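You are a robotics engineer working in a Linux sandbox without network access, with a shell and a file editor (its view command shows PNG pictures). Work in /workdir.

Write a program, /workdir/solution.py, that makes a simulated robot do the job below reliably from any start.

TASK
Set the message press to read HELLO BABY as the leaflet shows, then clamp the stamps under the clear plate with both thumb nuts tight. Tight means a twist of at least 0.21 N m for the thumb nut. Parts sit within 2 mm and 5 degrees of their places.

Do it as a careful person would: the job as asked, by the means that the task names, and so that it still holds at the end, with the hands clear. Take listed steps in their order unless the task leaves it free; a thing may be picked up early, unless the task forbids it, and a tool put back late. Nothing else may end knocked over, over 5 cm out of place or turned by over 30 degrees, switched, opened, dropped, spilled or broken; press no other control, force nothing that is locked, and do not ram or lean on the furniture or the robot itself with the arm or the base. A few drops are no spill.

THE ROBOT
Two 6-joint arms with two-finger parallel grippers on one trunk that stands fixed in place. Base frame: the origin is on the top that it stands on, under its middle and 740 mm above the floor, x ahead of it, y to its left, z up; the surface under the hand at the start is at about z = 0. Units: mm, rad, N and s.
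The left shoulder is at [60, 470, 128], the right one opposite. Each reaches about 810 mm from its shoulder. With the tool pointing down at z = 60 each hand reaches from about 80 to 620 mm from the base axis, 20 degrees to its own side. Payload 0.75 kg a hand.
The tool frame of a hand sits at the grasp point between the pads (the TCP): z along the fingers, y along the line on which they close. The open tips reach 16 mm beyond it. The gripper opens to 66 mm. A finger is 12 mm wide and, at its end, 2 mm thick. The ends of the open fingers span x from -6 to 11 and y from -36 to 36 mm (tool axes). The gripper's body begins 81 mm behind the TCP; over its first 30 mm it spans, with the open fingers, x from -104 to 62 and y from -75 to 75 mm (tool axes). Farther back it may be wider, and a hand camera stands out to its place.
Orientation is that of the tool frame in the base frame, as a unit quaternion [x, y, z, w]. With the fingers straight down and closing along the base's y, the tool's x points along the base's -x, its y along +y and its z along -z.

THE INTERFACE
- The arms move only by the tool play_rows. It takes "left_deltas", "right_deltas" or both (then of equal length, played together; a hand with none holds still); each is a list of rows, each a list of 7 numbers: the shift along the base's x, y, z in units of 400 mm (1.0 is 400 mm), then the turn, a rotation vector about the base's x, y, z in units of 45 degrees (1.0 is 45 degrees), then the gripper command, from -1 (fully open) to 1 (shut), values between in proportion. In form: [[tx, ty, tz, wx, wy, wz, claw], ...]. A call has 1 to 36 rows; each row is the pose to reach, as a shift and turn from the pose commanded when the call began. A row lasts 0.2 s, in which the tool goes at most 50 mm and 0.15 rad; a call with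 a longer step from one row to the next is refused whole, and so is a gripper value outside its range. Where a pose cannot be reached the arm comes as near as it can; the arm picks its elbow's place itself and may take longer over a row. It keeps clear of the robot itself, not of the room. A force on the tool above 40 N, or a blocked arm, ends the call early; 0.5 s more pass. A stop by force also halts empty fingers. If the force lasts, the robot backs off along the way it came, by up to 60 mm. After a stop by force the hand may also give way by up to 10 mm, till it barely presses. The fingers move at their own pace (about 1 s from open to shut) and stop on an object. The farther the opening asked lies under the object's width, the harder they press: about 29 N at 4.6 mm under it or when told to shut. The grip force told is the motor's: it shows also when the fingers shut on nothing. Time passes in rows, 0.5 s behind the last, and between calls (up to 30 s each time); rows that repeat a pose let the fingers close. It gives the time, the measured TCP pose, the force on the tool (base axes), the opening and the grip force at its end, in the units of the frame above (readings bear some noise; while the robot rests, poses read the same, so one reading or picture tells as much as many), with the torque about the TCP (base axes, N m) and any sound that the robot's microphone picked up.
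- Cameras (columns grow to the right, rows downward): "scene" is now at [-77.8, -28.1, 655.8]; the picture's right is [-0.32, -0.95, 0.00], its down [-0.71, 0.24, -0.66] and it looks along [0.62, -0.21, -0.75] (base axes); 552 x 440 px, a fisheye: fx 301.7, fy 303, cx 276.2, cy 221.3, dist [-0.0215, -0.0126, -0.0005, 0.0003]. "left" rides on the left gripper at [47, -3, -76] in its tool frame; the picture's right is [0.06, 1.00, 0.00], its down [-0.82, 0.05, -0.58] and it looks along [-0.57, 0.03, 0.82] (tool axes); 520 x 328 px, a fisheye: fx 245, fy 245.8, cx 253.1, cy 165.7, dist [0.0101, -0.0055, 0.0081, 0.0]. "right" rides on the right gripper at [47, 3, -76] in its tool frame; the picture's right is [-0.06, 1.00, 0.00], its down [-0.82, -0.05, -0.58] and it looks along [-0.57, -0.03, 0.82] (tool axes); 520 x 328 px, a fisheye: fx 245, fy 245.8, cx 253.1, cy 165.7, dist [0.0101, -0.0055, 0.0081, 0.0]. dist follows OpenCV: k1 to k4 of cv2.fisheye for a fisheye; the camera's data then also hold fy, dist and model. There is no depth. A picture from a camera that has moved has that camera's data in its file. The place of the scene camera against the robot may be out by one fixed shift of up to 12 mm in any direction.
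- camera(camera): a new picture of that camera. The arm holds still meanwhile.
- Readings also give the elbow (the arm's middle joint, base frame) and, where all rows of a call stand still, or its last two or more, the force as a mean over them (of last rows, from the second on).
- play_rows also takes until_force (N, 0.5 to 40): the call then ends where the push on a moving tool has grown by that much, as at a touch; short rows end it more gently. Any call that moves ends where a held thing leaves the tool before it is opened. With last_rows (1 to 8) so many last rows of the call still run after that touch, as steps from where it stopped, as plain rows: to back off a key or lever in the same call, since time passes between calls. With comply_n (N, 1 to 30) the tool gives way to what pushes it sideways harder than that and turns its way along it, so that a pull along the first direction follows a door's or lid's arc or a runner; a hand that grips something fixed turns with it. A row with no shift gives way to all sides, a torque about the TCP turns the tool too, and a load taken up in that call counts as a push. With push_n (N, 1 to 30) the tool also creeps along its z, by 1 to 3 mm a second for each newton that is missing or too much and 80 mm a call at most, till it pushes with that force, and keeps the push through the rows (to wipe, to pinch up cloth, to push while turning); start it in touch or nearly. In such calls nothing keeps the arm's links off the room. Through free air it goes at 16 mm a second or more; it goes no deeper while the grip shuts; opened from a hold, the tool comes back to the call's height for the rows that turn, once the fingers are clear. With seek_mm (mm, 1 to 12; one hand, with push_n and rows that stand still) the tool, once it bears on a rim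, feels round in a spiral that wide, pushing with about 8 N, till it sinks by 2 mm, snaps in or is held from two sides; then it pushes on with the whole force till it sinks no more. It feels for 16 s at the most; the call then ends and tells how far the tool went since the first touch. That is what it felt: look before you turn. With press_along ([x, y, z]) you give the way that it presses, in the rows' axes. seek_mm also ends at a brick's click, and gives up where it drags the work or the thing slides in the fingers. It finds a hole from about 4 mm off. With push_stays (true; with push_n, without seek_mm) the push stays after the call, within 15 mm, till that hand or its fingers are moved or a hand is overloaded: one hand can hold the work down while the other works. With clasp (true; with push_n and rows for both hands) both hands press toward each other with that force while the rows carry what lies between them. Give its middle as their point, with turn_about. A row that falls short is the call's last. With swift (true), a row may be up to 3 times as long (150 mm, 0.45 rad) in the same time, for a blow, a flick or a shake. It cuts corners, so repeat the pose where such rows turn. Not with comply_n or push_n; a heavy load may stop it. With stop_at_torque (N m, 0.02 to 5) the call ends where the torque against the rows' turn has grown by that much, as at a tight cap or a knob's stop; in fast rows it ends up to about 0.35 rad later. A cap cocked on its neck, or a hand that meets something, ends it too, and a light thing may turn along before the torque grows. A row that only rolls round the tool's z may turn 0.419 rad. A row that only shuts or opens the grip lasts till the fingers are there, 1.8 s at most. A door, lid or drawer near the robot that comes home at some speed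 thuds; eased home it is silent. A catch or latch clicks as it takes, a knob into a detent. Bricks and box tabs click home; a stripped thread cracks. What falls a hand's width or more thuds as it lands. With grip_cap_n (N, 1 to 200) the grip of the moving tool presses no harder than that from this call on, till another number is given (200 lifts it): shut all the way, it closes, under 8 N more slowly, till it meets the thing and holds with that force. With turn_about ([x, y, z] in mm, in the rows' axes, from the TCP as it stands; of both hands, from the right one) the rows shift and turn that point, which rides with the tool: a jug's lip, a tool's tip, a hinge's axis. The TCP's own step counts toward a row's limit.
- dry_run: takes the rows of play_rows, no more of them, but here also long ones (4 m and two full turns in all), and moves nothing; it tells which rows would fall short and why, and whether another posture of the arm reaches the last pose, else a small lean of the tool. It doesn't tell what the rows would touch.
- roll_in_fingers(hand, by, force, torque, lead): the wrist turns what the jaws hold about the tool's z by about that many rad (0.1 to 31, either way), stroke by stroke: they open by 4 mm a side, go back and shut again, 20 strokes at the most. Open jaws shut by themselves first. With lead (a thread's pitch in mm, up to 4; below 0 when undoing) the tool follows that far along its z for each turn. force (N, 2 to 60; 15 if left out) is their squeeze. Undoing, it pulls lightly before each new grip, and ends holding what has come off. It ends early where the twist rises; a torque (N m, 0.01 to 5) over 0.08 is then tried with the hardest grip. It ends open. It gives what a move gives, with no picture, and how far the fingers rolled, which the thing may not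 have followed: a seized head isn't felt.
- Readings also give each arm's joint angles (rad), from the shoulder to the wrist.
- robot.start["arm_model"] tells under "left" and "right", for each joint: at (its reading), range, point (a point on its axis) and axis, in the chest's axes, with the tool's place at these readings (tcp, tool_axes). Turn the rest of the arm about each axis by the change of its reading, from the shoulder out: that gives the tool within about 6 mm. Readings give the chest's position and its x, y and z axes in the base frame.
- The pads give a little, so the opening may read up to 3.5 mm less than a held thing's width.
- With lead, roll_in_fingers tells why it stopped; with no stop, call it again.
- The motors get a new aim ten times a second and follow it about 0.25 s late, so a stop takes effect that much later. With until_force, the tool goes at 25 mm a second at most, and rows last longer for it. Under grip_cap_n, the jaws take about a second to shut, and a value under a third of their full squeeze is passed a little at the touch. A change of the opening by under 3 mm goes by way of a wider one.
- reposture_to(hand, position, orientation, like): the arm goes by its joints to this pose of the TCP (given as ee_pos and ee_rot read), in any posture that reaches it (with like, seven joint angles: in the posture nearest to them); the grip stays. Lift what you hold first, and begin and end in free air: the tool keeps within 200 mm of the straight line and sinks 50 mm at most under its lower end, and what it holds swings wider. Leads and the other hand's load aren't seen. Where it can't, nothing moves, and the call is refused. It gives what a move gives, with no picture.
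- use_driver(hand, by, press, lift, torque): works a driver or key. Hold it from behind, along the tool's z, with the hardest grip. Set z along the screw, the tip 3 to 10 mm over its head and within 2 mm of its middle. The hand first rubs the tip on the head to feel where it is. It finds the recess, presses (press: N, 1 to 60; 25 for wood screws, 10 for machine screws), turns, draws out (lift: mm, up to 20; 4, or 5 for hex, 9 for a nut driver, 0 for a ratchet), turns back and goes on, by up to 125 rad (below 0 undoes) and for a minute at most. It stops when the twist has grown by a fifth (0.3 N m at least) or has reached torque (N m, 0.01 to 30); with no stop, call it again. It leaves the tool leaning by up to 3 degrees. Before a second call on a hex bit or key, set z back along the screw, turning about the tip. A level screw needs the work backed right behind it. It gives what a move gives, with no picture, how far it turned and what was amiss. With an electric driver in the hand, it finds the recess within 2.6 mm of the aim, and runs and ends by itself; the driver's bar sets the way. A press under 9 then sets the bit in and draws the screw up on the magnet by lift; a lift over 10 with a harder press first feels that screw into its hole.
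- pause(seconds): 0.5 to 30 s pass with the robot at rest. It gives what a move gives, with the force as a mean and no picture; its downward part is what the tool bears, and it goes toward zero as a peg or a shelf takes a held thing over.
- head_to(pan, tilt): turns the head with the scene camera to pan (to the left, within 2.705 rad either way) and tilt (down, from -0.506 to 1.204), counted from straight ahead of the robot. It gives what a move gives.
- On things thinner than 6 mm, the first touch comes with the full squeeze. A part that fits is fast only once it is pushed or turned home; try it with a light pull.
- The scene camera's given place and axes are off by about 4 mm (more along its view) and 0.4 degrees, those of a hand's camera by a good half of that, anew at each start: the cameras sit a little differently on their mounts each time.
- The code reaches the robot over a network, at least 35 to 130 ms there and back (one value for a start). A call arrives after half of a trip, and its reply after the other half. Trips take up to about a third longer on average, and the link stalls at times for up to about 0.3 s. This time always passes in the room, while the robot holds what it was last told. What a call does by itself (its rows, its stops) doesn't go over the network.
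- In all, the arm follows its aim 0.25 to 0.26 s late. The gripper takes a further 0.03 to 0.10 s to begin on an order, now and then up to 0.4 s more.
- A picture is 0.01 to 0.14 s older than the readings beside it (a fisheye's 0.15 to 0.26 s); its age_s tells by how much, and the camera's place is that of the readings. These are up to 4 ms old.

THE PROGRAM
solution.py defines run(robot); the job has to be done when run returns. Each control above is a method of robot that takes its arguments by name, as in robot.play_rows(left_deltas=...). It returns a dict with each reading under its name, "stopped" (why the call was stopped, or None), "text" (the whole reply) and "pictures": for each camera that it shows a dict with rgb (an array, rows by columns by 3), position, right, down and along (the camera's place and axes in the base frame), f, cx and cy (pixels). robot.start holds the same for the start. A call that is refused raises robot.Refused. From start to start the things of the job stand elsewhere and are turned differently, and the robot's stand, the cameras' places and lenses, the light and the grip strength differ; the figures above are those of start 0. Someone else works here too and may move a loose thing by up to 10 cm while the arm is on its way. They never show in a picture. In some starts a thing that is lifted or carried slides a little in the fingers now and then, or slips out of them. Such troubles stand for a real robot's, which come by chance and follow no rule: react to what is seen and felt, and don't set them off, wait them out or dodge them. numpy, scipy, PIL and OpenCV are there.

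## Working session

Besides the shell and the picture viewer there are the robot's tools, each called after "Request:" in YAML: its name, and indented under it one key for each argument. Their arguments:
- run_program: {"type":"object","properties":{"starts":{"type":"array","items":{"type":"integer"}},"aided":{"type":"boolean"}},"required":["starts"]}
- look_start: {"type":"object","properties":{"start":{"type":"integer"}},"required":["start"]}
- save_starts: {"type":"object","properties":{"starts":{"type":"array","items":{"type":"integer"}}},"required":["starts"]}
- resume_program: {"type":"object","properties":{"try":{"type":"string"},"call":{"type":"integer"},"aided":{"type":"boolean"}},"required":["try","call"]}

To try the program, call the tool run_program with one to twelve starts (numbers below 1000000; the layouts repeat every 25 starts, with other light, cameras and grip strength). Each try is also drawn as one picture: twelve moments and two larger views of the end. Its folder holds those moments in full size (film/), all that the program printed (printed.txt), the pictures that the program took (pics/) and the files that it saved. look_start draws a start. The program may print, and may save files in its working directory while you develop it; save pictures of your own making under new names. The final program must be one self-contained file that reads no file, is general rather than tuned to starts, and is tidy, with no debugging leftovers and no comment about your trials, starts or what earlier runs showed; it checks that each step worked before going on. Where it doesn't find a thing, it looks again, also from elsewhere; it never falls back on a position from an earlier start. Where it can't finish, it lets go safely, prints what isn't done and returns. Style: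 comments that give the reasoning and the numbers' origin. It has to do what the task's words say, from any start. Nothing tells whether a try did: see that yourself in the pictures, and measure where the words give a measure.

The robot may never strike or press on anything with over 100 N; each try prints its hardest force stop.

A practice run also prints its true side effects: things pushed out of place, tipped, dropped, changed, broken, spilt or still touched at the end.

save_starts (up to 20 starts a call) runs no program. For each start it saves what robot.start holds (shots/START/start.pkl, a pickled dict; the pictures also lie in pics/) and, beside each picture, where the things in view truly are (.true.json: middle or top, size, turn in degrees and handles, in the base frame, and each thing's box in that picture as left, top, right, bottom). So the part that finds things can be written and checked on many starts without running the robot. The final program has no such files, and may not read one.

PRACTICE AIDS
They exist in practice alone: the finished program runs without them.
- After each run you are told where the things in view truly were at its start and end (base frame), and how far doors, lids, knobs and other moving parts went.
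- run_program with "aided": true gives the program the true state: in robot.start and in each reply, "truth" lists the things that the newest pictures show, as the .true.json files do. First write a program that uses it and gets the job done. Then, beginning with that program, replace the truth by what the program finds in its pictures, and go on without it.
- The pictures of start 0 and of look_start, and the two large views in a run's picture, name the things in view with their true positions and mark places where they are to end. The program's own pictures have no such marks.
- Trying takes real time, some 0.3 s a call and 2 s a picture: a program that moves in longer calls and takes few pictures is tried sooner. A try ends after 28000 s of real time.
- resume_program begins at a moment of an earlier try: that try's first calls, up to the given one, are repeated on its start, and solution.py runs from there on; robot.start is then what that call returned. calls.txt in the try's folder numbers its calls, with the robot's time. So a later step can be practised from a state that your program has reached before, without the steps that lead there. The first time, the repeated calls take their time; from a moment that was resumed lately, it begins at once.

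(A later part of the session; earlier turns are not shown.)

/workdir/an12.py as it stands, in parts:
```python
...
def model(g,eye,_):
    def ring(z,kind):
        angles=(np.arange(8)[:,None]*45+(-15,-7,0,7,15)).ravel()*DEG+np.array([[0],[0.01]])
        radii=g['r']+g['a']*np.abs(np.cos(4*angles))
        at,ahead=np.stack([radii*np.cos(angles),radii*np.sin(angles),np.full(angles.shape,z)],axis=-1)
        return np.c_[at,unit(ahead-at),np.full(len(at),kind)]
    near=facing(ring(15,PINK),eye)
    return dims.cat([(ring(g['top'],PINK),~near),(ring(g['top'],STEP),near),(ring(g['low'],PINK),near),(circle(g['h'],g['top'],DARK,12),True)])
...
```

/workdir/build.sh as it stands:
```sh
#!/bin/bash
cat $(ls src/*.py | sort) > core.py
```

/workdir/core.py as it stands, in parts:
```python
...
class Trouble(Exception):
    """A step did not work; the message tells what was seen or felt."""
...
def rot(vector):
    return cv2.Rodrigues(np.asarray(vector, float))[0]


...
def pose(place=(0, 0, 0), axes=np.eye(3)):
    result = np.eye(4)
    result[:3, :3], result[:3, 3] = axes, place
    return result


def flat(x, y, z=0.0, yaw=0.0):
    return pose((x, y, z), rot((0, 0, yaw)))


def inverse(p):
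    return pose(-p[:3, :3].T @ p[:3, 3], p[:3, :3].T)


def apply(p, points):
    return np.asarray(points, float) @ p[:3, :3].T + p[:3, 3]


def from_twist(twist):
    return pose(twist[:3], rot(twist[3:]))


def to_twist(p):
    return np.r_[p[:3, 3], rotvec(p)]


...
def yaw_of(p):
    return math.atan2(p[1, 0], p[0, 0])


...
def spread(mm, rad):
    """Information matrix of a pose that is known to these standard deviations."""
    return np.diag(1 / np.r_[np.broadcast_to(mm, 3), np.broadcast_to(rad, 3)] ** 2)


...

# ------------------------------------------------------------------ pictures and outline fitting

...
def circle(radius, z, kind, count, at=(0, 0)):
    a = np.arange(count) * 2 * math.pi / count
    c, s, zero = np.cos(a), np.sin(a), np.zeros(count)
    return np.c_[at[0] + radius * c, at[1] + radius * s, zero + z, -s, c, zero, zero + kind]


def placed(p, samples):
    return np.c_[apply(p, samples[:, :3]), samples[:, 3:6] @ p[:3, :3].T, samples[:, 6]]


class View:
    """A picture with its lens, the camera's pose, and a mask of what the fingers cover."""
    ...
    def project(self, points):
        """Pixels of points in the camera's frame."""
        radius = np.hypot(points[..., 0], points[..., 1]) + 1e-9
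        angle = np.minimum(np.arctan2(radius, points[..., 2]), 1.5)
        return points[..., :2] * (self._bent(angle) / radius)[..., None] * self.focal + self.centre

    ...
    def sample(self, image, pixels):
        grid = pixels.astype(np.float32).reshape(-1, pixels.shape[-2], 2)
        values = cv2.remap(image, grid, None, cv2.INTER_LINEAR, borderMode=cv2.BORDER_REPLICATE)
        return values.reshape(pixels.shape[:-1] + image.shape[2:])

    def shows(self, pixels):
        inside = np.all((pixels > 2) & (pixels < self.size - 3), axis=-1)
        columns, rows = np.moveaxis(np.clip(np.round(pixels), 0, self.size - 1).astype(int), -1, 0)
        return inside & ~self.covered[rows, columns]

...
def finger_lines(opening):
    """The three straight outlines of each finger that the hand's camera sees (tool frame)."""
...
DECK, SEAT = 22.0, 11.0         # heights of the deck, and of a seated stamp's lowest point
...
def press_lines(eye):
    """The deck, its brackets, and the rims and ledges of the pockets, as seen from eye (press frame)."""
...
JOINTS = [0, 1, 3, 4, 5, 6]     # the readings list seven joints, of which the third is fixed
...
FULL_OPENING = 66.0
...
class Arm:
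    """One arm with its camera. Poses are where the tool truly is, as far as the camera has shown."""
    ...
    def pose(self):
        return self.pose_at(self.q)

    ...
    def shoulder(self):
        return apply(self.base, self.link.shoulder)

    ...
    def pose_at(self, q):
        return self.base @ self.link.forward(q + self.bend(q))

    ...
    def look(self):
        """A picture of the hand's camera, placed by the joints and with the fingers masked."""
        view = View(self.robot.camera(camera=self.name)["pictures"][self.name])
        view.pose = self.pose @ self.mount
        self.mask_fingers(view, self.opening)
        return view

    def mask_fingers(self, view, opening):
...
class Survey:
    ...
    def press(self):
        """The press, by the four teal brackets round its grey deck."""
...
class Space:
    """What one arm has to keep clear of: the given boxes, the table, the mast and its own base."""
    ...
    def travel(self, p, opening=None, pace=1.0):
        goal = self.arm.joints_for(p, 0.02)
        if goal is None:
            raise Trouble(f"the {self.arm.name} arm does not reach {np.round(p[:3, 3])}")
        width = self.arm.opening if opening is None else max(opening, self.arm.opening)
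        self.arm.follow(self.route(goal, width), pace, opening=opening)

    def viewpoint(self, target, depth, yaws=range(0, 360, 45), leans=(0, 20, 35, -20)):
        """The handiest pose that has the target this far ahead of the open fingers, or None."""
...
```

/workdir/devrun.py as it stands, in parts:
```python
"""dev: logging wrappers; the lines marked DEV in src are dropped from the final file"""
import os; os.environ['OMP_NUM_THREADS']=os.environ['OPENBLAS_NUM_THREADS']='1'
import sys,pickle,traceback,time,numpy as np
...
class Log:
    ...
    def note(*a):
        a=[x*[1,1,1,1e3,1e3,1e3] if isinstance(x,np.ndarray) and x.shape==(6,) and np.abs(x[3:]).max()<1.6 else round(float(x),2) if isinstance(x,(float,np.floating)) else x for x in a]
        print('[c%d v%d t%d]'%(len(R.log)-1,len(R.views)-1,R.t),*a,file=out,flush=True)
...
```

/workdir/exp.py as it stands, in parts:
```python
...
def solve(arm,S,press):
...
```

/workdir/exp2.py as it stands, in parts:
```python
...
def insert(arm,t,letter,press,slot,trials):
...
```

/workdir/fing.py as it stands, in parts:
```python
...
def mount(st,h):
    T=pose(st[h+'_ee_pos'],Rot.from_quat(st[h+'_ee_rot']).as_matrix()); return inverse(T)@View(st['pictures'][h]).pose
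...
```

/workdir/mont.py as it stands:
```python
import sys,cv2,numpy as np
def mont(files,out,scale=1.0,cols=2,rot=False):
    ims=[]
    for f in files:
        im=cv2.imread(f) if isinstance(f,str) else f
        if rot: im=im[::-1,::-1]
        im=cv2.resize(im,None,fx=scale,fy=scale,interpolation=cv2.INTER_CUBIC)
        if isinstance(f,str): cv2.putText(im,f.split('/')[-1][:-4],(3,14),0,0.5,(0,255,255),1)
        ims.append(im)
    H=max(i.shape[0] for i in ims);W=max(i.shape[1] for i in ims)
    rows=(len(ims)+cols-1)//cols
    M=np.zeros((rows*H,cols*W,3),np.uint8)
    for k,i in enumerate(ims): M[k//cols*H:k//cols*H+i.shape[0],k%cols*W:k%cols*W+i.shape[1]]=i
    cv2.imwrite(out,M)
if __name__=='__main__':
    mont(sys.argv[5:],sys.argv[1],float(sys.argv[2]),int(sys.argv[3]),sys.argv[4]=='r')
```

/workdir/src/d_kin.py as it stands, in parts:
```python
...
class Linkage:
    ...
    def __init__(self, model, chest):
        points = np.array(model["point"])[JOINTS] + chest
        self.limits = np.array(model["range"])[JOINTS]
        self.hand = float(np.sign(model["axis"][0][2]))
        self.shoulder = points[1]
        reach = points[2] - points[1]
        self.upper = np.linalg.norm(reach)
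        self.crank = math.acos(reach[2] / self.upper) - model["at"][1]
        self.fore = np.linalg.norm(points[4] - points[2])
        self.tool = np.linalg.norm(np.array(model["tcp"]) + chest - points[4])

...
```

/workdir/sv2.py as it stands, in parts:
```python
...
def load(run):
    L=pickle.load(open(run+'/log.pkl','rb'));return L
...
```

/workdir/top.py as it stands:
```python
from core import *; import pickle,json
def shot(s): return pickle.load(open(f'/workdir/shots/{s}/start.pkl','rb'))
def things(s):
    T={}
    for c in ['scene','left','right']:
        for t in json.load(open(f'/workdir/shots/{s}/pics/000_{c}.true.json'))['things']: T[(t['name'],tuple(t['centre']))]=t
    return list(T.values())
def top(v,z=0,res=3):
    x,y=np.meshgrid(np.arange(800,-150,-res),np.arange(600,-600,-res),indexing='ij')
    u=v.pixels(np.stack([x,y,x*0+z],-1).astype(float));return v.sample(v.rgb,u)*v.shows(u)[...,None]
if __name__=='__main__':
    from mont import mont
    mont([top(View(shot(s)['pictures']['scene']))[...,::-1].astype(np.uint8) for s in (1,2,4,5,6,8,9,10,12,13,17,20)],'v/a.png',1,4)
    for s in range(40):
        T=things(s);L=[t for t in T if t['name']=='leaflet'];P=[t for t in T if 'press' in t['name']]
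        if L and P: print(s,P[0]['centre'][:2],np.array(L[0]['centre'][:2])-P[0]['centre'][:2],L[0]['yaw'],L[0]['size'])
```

```bash
cd /workdir; cat runs/012_start5/notes.txt; cat runs/012_start0/notes.txt; grep -h -e errors -e "no view" runs/012_start{9,10,12,17}/notes.txt; cat > vw.py <<'E'
"""dev: rebuild the Views of a run"""
import os; os.environ['OMP_NUM_THREADS']='1'
from core import *; import core,pickle,sys
from mont import mont
np.set_printoptions(linewidth=220,suppress=True,precision=2)
core.note=lambda *a:None
class Fake:
    def __init__(s,st): s.start=st
class Run:
    def __init__(s,d):
        s.L=pickle.load(open(f'runs/{d}/log.pkl','rb'));s.D=pickle.load(open(f'runs/{d}/views.pkl','rb'));s.press=s.D['press'];s.n=len(s.D['views'])
    def arm(s,i):
        d=s.D['views'][i];a=Arm(Fake(s.L[0][2]),d['arm']);a.mount,a.q,a.base,a.errors=d['mount'],d['q'],d['base'],d['errors'];return a
    def view(s,i):
        d=s.D['views'][i];v=View(s.L[d['call']][2]['pictures'][d['arm']]);v.pose=d['pose'];s.arm(i).mask_fingers(v,d['opening']);return v
    def truth(s):
        T={}
        for n,k,r in s.L:
            for t in r.get('truth',[]): T[(t['name'],tuple(t['centre']))]=t
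        return list(T.values())
def draw(v,samples_list=(),crop=None,s=1,label=None):
    im=np.clip(v.rgb[...,::-1],0,255).astype(np.uint8);x0=y0=0
    if crop is not None:
        c,r=crop;x0,y0=int(c[0])-r,int(c[1])-r;im=cv2.copyMakeBorder(im,400,400,400,400,0)[y0+400:y0+400+2*r,x0+400:x0+400+2*r]
    im=cv2.resize(im,None,fx=s,fy=s,interpolation=cv2.INTER_CUBIC)
    for pts,col in samples_list:
        for u in v.project(pts[:,:3]): cv2.circle(im,(int((u[0]-x0+.5)*s),int((u[1]-y0+.5)*s)),1,col,-1)
    if label: cv2.putText(im,label,(3,14),0,.45,(0,0,255),1)
    return im
if __name__=='__main__':
    R=Run(sys.argv[1]);sc=float(sys.argv[2]);cols=int(sys.argv[3])
    mont([draw(R.view(int(i)),s=sc,label=i) for i in sys.argv[4:]],'v/a.png',1,cols)
E
python vw.py 012_start5 .8 3 0 1 2 3 4 5
```

```text
[c6 v0 t18] calibrate left 0 0 0.11 361 [ -3.89  -0.96   6.8  -27.67   5.36  14.27]
[c8 v1 t23] calibrate left -90 12 0.78 448 [ 26.58   3.25 -30.12  -9.89  17.27  28.22]
[c10 v2 t27] calibrate left -170 0 0.12 431 [-0.84  5.05 -8.52 12.67  5.02 37.08]
[c12 v3 t33] calibrate left -45 22 0.13 411 [ 22.82  -2.59  10.31 -10.93  90.68  50.47]
[c14 v4 t37] calibrate left 20 -10 0.14 385 [  8.83 -15.1   -1.46  76.31  -4.97  49.35]
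[c16 v5 t44] calibrate left -135 15 0.19 411 [-18.82 -24.15   6.26 -33.52 -63.86  28.79]
[c18 v6 t51] calibrate left 60 10 0.16 416 [ 16.96 -17.91   7.54 -48.47 -28.04 -49.53]
[c20 v7 t58] calibrate left -90 0 0.8 447 [ 13.46   8.   -10.19  14.79  -8.96  14.23]
[c22 v8 t62] calibrate left 0 20 0.13 420 [-2.14  8.88 -6.17 -7.88 30.05 10.68]
[c22 v8 t62] errors [ 60.71 -49.07 -23.55 -15.19  74.89  28.43   4.78  -4.85 -15.11   1.27] [ -1.69 -10.3 ] [ 3.22  9.88 10.8   2.58  3.87  3.68]
[c6 v0 t19] calibrate left 0 0 0.8 379 [ 13.01  -9.41  -1.84  25.55 -71.73 -19.71]
[c8 v1 t24] calibrate left -90 12 0.85 393 [ 0.87  0.03 -1.48  2.11 -4.49 -4.24]
[c10 v2 t29] calibrate left -170 0 0.88 396 [-0.06 -0.08  1.5  -4.79 -2.92 -0.97]
[c12 v3 t35] calibrate left -45 22 0.84 361 [ 1.07  0.76  0.06  1.66 -3.43  3.08]
[c14 v4 t39] calibrate left 20 -10 0.79 380 [-0.6  -0.67  0.74  3.13 -2.42  2.29]
[c14 v4 t39] errors [-12.49  -9.71  19.95  73.29   2.69  16.54  -2.41  -4.59 -15.02  -0.95] [ 4.66 10.89] [ 4.51 10.85  8.59  3.02  3.03  4.31]
[c16 v5 t43] looked stamp [258.  66.] 180.0
[c18 v6 t45] looked stamp [378.  46.] 180.0
[c20 v7 t48] looked stamp [476. 160.] 180.0
[c22 v8 t51] looked plate [246. 300.] 180.0
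[c24 v9 t54] looked stamp [74. 86.] 180.0
[c26 v10 t60] looked stamp [758. 376.] 145.0
[c29 v11 t68] calibrate right 0 0 0.75 410 [ 21.73 -19.91  -2.86 -74.59 -48.72  53.05]
[c31 v12 t73] calibrate right -90 12 0.84 374 [  9.25  -9.2   -2.65 -26.51 -29.45  23.98]
[c33 v13 t77] calibrate right -170 0 0.79 402 [  3.78  -1.75  -0.4  -15.73 -15.38   4.56]
[c35 v14 t83] calibrate right -45 22 0.75 354 [  0.37   0.27   0.3    2.98 -10.68   1.9 ]
[c37 v15 t88] calibrate right 20 -10 0.82 370 [ 0.32 -0.76 -0.23 -3.36 -5.9   2.6 ]
[c37 v15 t88] errors [-13.78  -5.23  -3.23  94.45 -20.82  12.39   3.77  -3.52 -14.89  -0.64] [-4.26  0.02] [4.46 8.65 7.94 2.95 2.84 4.23]
[c39 v16 t91] looked stamp [ 176. -144.] 180.0
[c41 v17 t94] looked stamp [ 378. -200.] 180.0
[c43 v18 t97] looked stamp [ 458. -166.] 180.0
[c45 v19 t99] looked stamp [416. -72.] 180.0
[c47 v20 t101] looked stamp [370. -38.] 180.0
[c49 v21 t104] looked nut [ 414. -312.] 180.0
[c51 v22 t107] looked stamp [ 310. -312.] 180.0
[c53 v23 t109] looked stamp [ 254. -360.] 180.0
[c55 v24 t111] looked stamp [ 196. -480.] 160.0
[c57 v25 t115] looked nut [ 456. -410.] 180.0
[c59 v26 t118] looked stamp [ 758. -510.] 145.0
[c61 v27 t120] looked stamp [ 758. -548.] 145.0
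[c14 v4 t39] errors [ 19.97  17.95  -5.84 -98.68  22.44 115.89   1.74  -3.39 -14.69  -6.35] [0.53 0.83] [ 4.64 10.42  6.94  3.01  2.85  4.08]
[c39 v16 t86] errors [ 24.79   5.92  -5.69 -60.34   1.96  10.45   2.64  -3.19 -14.27  -5.15] [ 3.57 10.56] [ 4.46 10.15  8.44  2.81  3.02  4.19]
[c14 v4 t38] errors [-15.36 -10.22   4.86  98.87  -7.15  87.19   3.02  -4.42 -15.01  -1.41] [-2.96  6.83] [ 4.21 11.52  8.72  2.94  2.95  3.65]
[c35 v14 t79] errors [ 10.31  -6.05   2.34  27.2   46.64  -7.49   4.51  -3.59 -15.09  -0.97] [ 4.09 -2.92] [4.06 9.6  9.09 2.73 3.05 4.  ]
[c14 v4 t38] errors [  3.99  -0.32  -6.18  10.56   9.11  41.26   2.71  -3.94 -15.11  -2.07] [ 6.63 -6.6 ] [ 4.24 10.04  8.17  3.1   2.89  4.22]
[c37 v15 t80] errors [  1.62  -0.83  -0.58  -6.2    6.39 -12.11   4.51  -2.74 -13.89  -2.15] [ 2.19 -8.61] [4.37 9.39 8.33 2.87 2.84 4.11]
[c14 v4 t38] errors [-16.49  -4.42   5.44  48.3   45.59  49.34   3.02  -3.24 -14.83  -2.37] [ 5.75 -1.52] [ 3.96 10.86  8.    2.85  2.8   3.76]
[c39 v16 t87] errors [  0.75  -2.89   6.06  24.87 -12.14  24.77   0.77  -4.25 -14.71  -5.47] [-0.14 -5.09] [4.11 9.26 6.88 2.92 2.69 4.1 ]
```

View /workdir/v/a.png

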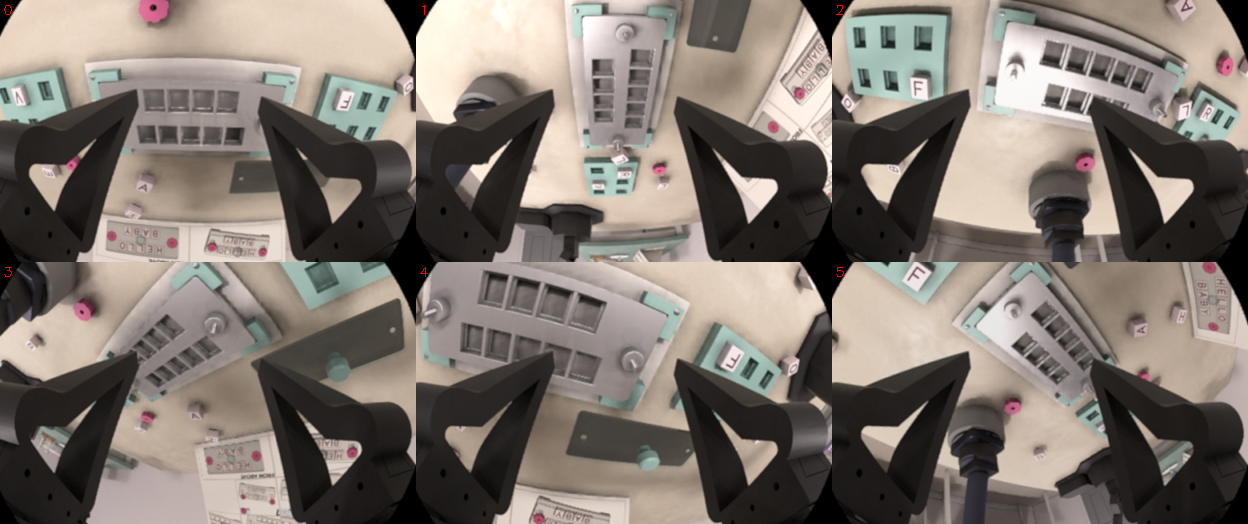

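```bash
cd /workdir && cat > src/h_calibrate.py <<'E'


# ------------------------------------------------------------------ learning where an arm truly is

def seat_camera(arm):
    """The camera sits a few mm off its given place; the fingers in its first picture tell by how much."""
    view = View(arm.robot.start["pictures"][arm.name])
    fit = view.fit(finger_lines(arm.opening), inverse(arm.mount), spread(2.5, 0.004), (12, 8, 4, 2, 2))
    arm.mount = inverse(fit.pose)


def bracket_search(view, guess, doubt, seed):
    """Random search, with this covariance, for the pose that puts the press's four brackets on teal."""
    teal = np.log((view.rgb[..., 1] + 8) / (view.rgb[..., 0] + 8))
    teal = np.clip((teal - np.percentile(teal[~view.covered], 35)) / 0.1 - 1, 0, 1) * (view.grey > 45) * ~view.covered
    on = [(50, y, 18) for y in (80, 88, 96, 106)] + [(x, 106, 18) for x in (27, 34, 42)]
    off = [(36, 84, 20), (28, 92, 20), (50, 60, 18), (8, 106, 18), (68, 90, 8), (68, 115, 8), (40, 126, 8)]
    points = np.vstack([np.array(on + off) * (a, b, 1) for a in (1, -1) for b in (1, -1)])
    weights = np.tile([1] * len(on) + [-1] * len(off), 4)
    random, best, root = np.random.default_rng(seed), np.zeros(6), np.linalg.cholesky(doubt)
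    for narrowing, blur in ((1.2, 4), (0.7, 3), (0.4, 2.5), (0.25, 2), (0.15, 1.5), (0.1, 1.5)):
        draws = best + random.standard_normal((3000, 6)) * narrowing
        draws[0] = best
        errors = draws @ root.T
        pixels = view.project(apply(guess, points + np.cross(errors[:, None, 3:], points) + errors[:, None, :3]))
        found = view.sample(cv2.GaussianBlur(teal.astype(np.float32), (0, 0), blur), pixels) * view.shows(pixels)
        best = draws[np.argmax(found @ weights - 0.15 * (draws ** 2).sum(axis=1))]
    return guess @ from_twist(root @ best)


class Calibration:
    """Least squares for an arm's joint errors and for its base's place on the map, from fits of the press."""

    # The wrist's offsets make up most of the 2 to 6 degrees that the tool may be off; the gives come from its weight.
    USUAL = np.array([0, 0, 0, 0, 0, 0, 0.004, -0.003, -0.015, -0.003, 0, 0, 0])
    WIDTHS = np.array([0.018, 0.015, 0.015, 0.06, 0.04, 0.06, 0.005, 0.005, 0.005, 0.005, 7, 7, 0.01])
    SCATTER = np.linalg.inv(spread(0.7, 0.004))     # what the joints' steps and friction add to each fit's error

    def __init__(self, arm, press):
        self.arm, self.press, self.sightings = arm, press, []
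        self.values, self.doubt = self.USUAL, np.eye(13)
        self.set(self.values)

    def set(self, values):
        self.arm.errors = values[:10]
        self.arm.base = self.press @ flat(values[10], values[11], 0, values[12]) @ inverse(self.press)

    def miss(self, values, q, seen):
        """How far the press, as seen from the camera at q, lies from where these values would have it."""
        self.set(values)
        return to_twist(inverse(self.arm.pose_at(q) @ self.arm.mount @ seen) @ self.press)

    def misses(self, values):
        parts = [(values - self.USUAL) / self.WIDTHS]
        for q, fit in self.sightings:
            scatter = 4 * np.linalg.inv(fit.information + 1e-6 * np.eye(6)) + self.SCATTER
            miss = np.linalg.solve(np.linalg.cholesky(scatter), self.miss(values, q, fit.pose))
            parts.append(miss / (1 + miss @ miss / 40) ** 0.25)
        return np.concatenate(parts)

    def slopes(self, function):
        steps = np.array([function(self.values + 0.01 * step) for step in np.diag(self.WIDTHS)])
        return (steps - function(self.values)).T / 0.01

    def add(self, view):
        """Finds the press in a picture, as far off as the values are still in doubt, and learns from it."""
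        guess = inverse(view.pose) @ self.press
        slopes = self.slopes(lambda values: self.miss(values, self.arm.q, guess))
        doubt = slopes @ self.doubt @ slopes.T + 6 * self.SCATTER
        for seed in range(4):
            start = bracket_search(view, guess, doubt, seed)
            fit = view.fit(press_lines(inverse(start)[:3, 3]), guess, np.linalg.inv(4 * doubt), (8, 4, 2, 2), start=start)
            note("calibrate", self.arm.name, seed, fit.quality, fit.count, to_twist(inverse(guess) @ fit.pose))  # DEV
            if fit.quality > 0.55 and fit.count > 80:
                self.sightings.append((self.arm.q, fit))
                break
        for _ in range(6):
            slopes = self.slopes(self.misses)
            self.doubt = np.linalg.inv(slopes.T @ slopes)
            self.values = self.values - self.doubt @ slopes.T @ self.misses(self.values) * self.WIDTHS
        self.set(self.values)


def calibrate(arm, press, boxes):
    """Looks at the press with the hand turned and leaning in several ways, till five pictures fit well."""
    calibration, side = Calibration(arm, press), math.copysign(1, arm.shoulder[1])
    for yaw, lean, depth in ((-80, 0, 135), (-170, 0, 110), (-110, 15, 100), (-40, 22, 100), (20, -10, 85),
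                             (-135, 15, 130), (60, 10, 110), (-90, 0, 150), (0, 20, 140)):
        space = Space(arm, boxes)
        p = space.viewpoint(apply(press, (0, 10 * side, DECK)), depth, [side * yaw], (lean, lean + 14, lean + 28))
        if p is not None and len(calibration.sightings) < 5:
            space.travel(p, FULL_OPENING)
            calibration.add(arm.look())
    note("errors", arm.errors * 1e3, arm.base[:2, 3], arm.friction * 1e3)  # DEV
    if len(calibration.sightings) < 3:
        raise Trouble(f"the {arm.name} hand's camera does not find the press")
E
./build.sh; cat > an18.py <<'E'
from vw import *; import time
core.note=lambda *a:print(*[np.round(x*[1,1,1,1e3,1e3,1e3]) if isinstance(x,np.ndarray) else round(x,2) if isinstance(x,float) else x for x in a[2:]],end=' | ')
for d,idx in(('012_start5',range(9)),('012_start0',range(11,16)),('012_start9',range(5)),('012_start10',range(5))):
    R=Run(d);a=R.arm(idx[0]);C=Calibration(a,R.press);t=time.time()
    for i in idx:
        v=R.view(i);a.q=R.D['views'][i]['q'];v.pose=a.pose@a.mount;C.add(v)
    print('\n',d,a.errors*1e3,a.base[:2,3],np.sqrt(np.diag(C.doubt))*C.WIDTHS*np.r_[[1e3]*10,1,1,1e3],time.time()-t)
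E
python an18.py
```

```text
0 0.45 432 [-54.  -9. -37.  -2.   4.  35.] | 1 0.65 440 [-53. -34. -37.  -9.   4.  31.] | 0 0.25 432 [ 10.   9.  -1. -15. -28.  15.] | 1 0.25 432 [ 10.   9.  -1. -15. -23.  15.] | 2 0.25 432 [ 10.   9.  -1. -15. -29.  15.] | 3 0.25 432 [ 10.   9.  -1. -15. -25.  15.] | 0 0.07 395 [  3.  -1.   5. -23.  27. -27.] | 1 0.07 393 [ 0. -1.  4. 18. -1.  8.] | 2 0.07 395 [  4.  -1.   6. -26.  15. -31.] | 3 0.07 394 [ 0. -0.  4. 17. -9.  7.] | 0 0.2 428 [ 12.  -3.  11. -20.   0.  -1.] | 1 0.2 428 [ 12.  -3.  11. -22.   7.  -2.] | 2 0.2 428 [ 12.  -3.  11. -22.  -1.  -2.] | 3 0.2 428 [ 12.  -3.  11. -17.   1.  -1.] | 0 0.74 420 [  1. -19.   0.  -0.   1.  -0.] | 0 0.08 405 [  1.  -4.   2.   2. -12.   3.] | 1 0.08 405 [  1.  -4.   2.   2. -12.   3.] | 2 0.08 404 [  1.  -4.   2.   2. -12.   3.] | 3 0.08 404 [  1.  -5.   1.   6. -14.   1.] | 0 0.16 386 [  3.  -1.   5.  11. -10.  -6.] | 1 0.16 386 [ 3. -1.  5.  7.  3. -6.] | 2 0.16 380 [  4.  -4.  11.  -1. -26.  -7.] | 3 0.16 380 [  4.  -4.  11.  -1. -26.  -7.] | 0 0.15 410 [-8.  3. -3. 30. -1. -8.] | 1 0.15 410 [-9.  3. -4. 26. -3. -8.] | 2 0.15 410 [-8.  3. -3. 30. -2. -8.] | 3 0.15 410 [-9.  3. -4. 26. -7. -9.] | 0 0.77 412 [  7.  -0.   4.   7. -56.  -1.] | 
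 012_start5 [ -77.94  -62.75    7.43  -11.76   73.43 -121.8    -4.9   -10.76  -16.47   -3.25] [13.87 12.94] [10.14  8.08  9.86  5.67  6.78 11.94  4.07  4.8   5.    4.53  4.45  2.34  8.82] 18.32057499885559
0 0.74 406 [ 22. -20.  -2. -75. -51.  53.] | 0 0.84 370 [ 10. -10.  -3. -33. -35.  34.] | 0 0.79 402 [  1.   1.   0. -10. -10.   1.] | 0 0.74 354 [ 0.  0.  0.  4. -9.  2.] | 0 0.82 370 [ 0. -1. -0. -3. -6.  3.] | 
 012_start0 [-11.97  -4.66  -3.79  94.92 -20.65  14.31   3.57  -3.6  -15.03  -0.92] [-3.65 -0.66] [ 9.94  7.79  8.43  3.39  4.25 10.4   4.1   4.74  4.91  3.96  3.52  2.78  8.66] 4.181637525558472
0 0.82 418 [ -24.  -16.    7.  -60.   92. -102.] | 0 0.85 402 [-11.  -6.   4. -16.  17. -37.] | 0 0.84 402 [ 2. -0.  0. -2.  5.  1.] | 0 0.83 359 [-2. -0.  0.  3. -1. -2.] | 0 0.86 375 [ 1. -1. -0. -1.  8. -1.] | 
 012_start9 [ 14.41  13.73  -3.09 -98.99  21.67 116.89   3.11  -1.7  -14.71  -6.28] [-1.98  0.83] [ 9.2   6.59  6.73  3.16  3.79 10.3   3.48  4.74  4.95  4.27  4.39  2.02  8.63] 4.012461423873901
0 0.79 386 [  24.   -2.   -5.   45. -111. -101.] | 0 0.87 396 [  9.  -0.  -2.  11. -35. -40.] | 0 0.85 387 [ 1. -1.  1.  2. -4.  0.] | 0 0.83 372 [-1. -1.  0. -2. -4. -2.] | 0 0.79 382 [ 1. -1. -0. -1. -1. -0.] | 
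 012_start10 [-14.55  -8.49   1.29  98.34  -5.42  91.68   2.97  -4.16 -15.07  -1.57] [-2.32  8.05] [ 8.91  7.64  9.64  4.27  5.25 11.17  4.44  4.78  4.99  4.8   4.89  1.99  8.59] 4.516098976135254
```

```bash
cd /workdir && cat > an19.py <<'E'
from vw import *
R=Run('012_start5');print(R.press[:3,3],yaw_of(R.press),R.D['views'][0]['mount'][:3,3])
for i in range(3):
    d=R.D['views'][i];r=R.L[d['call']-1][2];print(d['q'],np.array(r['left_joint angles'])[JOINTS],r['left_ee_pos'],R.arm(i).pose[:3,3],r['stopped'])
    p=R.L[d['call']][2]['pictures']['left'];print(p['position'],d['pose'][:3,3],p.get('age_s'))
ims=[]
for i in (0,1):
    v=R.view(i);g=inverse(v.pose)@R.press;ims.append(draw(v,[(placed(g,press_lines(inverse(g)[:3,3])),(0,0,255))],s=1.4))
mont(ims,'v/a.png',1,2)
E
python an19.py
```

```text
[196.4   16.12   0.  ] -0.0033686682276278593 [108.22  10.08 -74.83]
[ 1.41  0.34  1.44 -0.    1.37  1.42] [1.41 0.34 1.44 0.   1.37 1.42] [130.5, 26.1, 128.6] [140.22 -22.01  92.59] None
[ 83.5  23.4 204.6] [ 32.03 -13.19 167.61] 0.18
[ 1.26 -0.02  1.83  0.01  1.12 -0.31] [ 1.26 -0.02  1.83  0.01  1.12 -0.31] [177.9, 102.3, 163.5] [196.03  45.3  145.69] None
[171.1 164.8 228.1] [201.96 166.43 197.69] 0.186
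[ 1.19  0.19  1.66  0.02  1.28 -1.76] [ 1.19  0.18  1.66  0.02  1.28 -1.76] [204.7, 90.3, 131.4] [208.89  32.98 121.16] None
[252.  105.1 206.2] [317.06  41.82 196.22] 0.184
```

View /workdir/v/a.png

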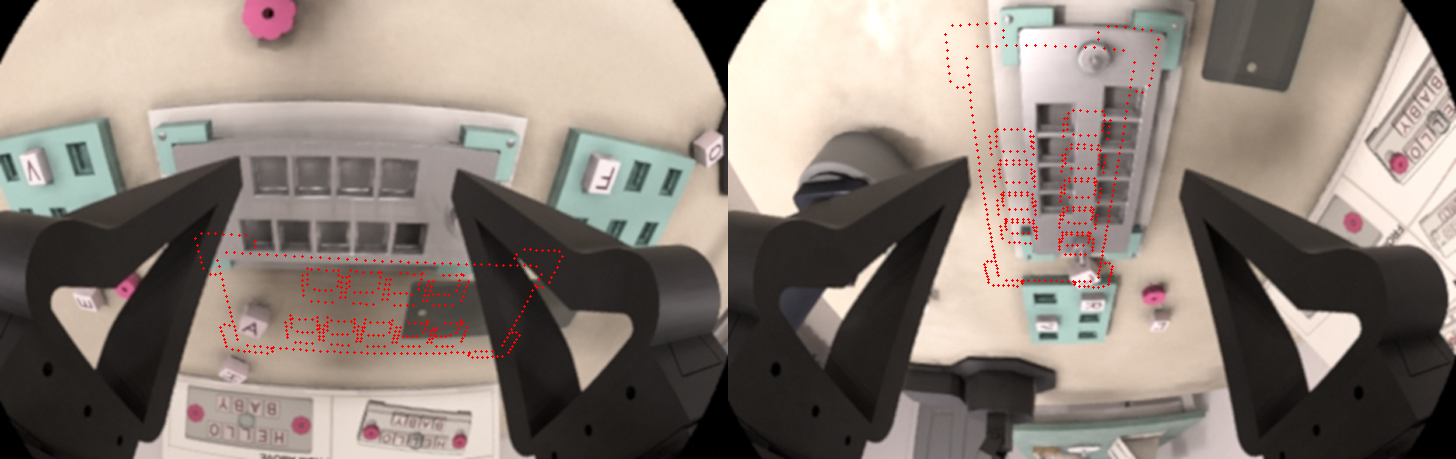

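```bash
cd /workdir && python - <<'E'
s=open('src/d_kin.py').read()
s=s.replace("""        self.crank = math.acos(reach[2] / self.upper) - model["at"][1]
""","""        self.crank = math.atan2((reach @ rot((0, 0, self.hand * model["at"][0])))[0], reach[2]) - model["at"][1]
""")
open('src/d_kin.py','w').write(s)
E
./build.sh; python - <<'E'
import sys;sys.path.insert(0,'/workdir')
from vw import *
from top import shot
o=[]
for s in range(40):
    st=shot(s)
    for h in('left','right'):
        a=Arm(Fake(st),h);e=a.pose[:3,3]-st[h+'_ee_pos'];m0=a.mount.copy();seat_camera(a)
        o.append(np.r_[a.link.crank,a.link.upper,a.link.fore,a.link.tool,e,m0[:3,3],a.mount[:3,3]-m0[:3,3],a.link.shoulder[0],abs(a.link.shoulder[1])])
o=np.array(o);print(o.min(0),o.max(0),o.std(0),sep='\n')
E
```

```text
[  0.2  305.81 299.9  199.65  -0.87  -0.66  -0.93  45.02  -4.37 -76.59  -4.81  -3.05  -5.57  59.8  469.8 ]
[  0.2  305.94 300.07 199.84   0.45   0.81   0.72  48.76   4.1  -74.32   4.75   4.27   5.84  60.3  470.2 ]
[0.   0.03 0.04 0.03 0.25 0.29 0.31 0.88 3.02 0.5  2.05 1.51 2.42 0.1  0.1 ]
```

```bash
cd /workdir && cat > an20.py <<'E'
from vw import *
ims=[]
for d in('012_start0','012_start9','012_start10','012_start12','012_start17'):
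    R=Run(d)
    for i,k,p in R.D['tags']:
        if k!='stamp' or p[0,3]>700: continue
        v=R.view(i);u=v.pixels(p[:3,3]+(0,0,15));ims.append(draw(v,crop=(u,40),s=1.55,label=d[9:]+':'+str(i)))
mont(ims,'v/a.png',1,12)
E
python an20.py
```

```text
(no output)
```

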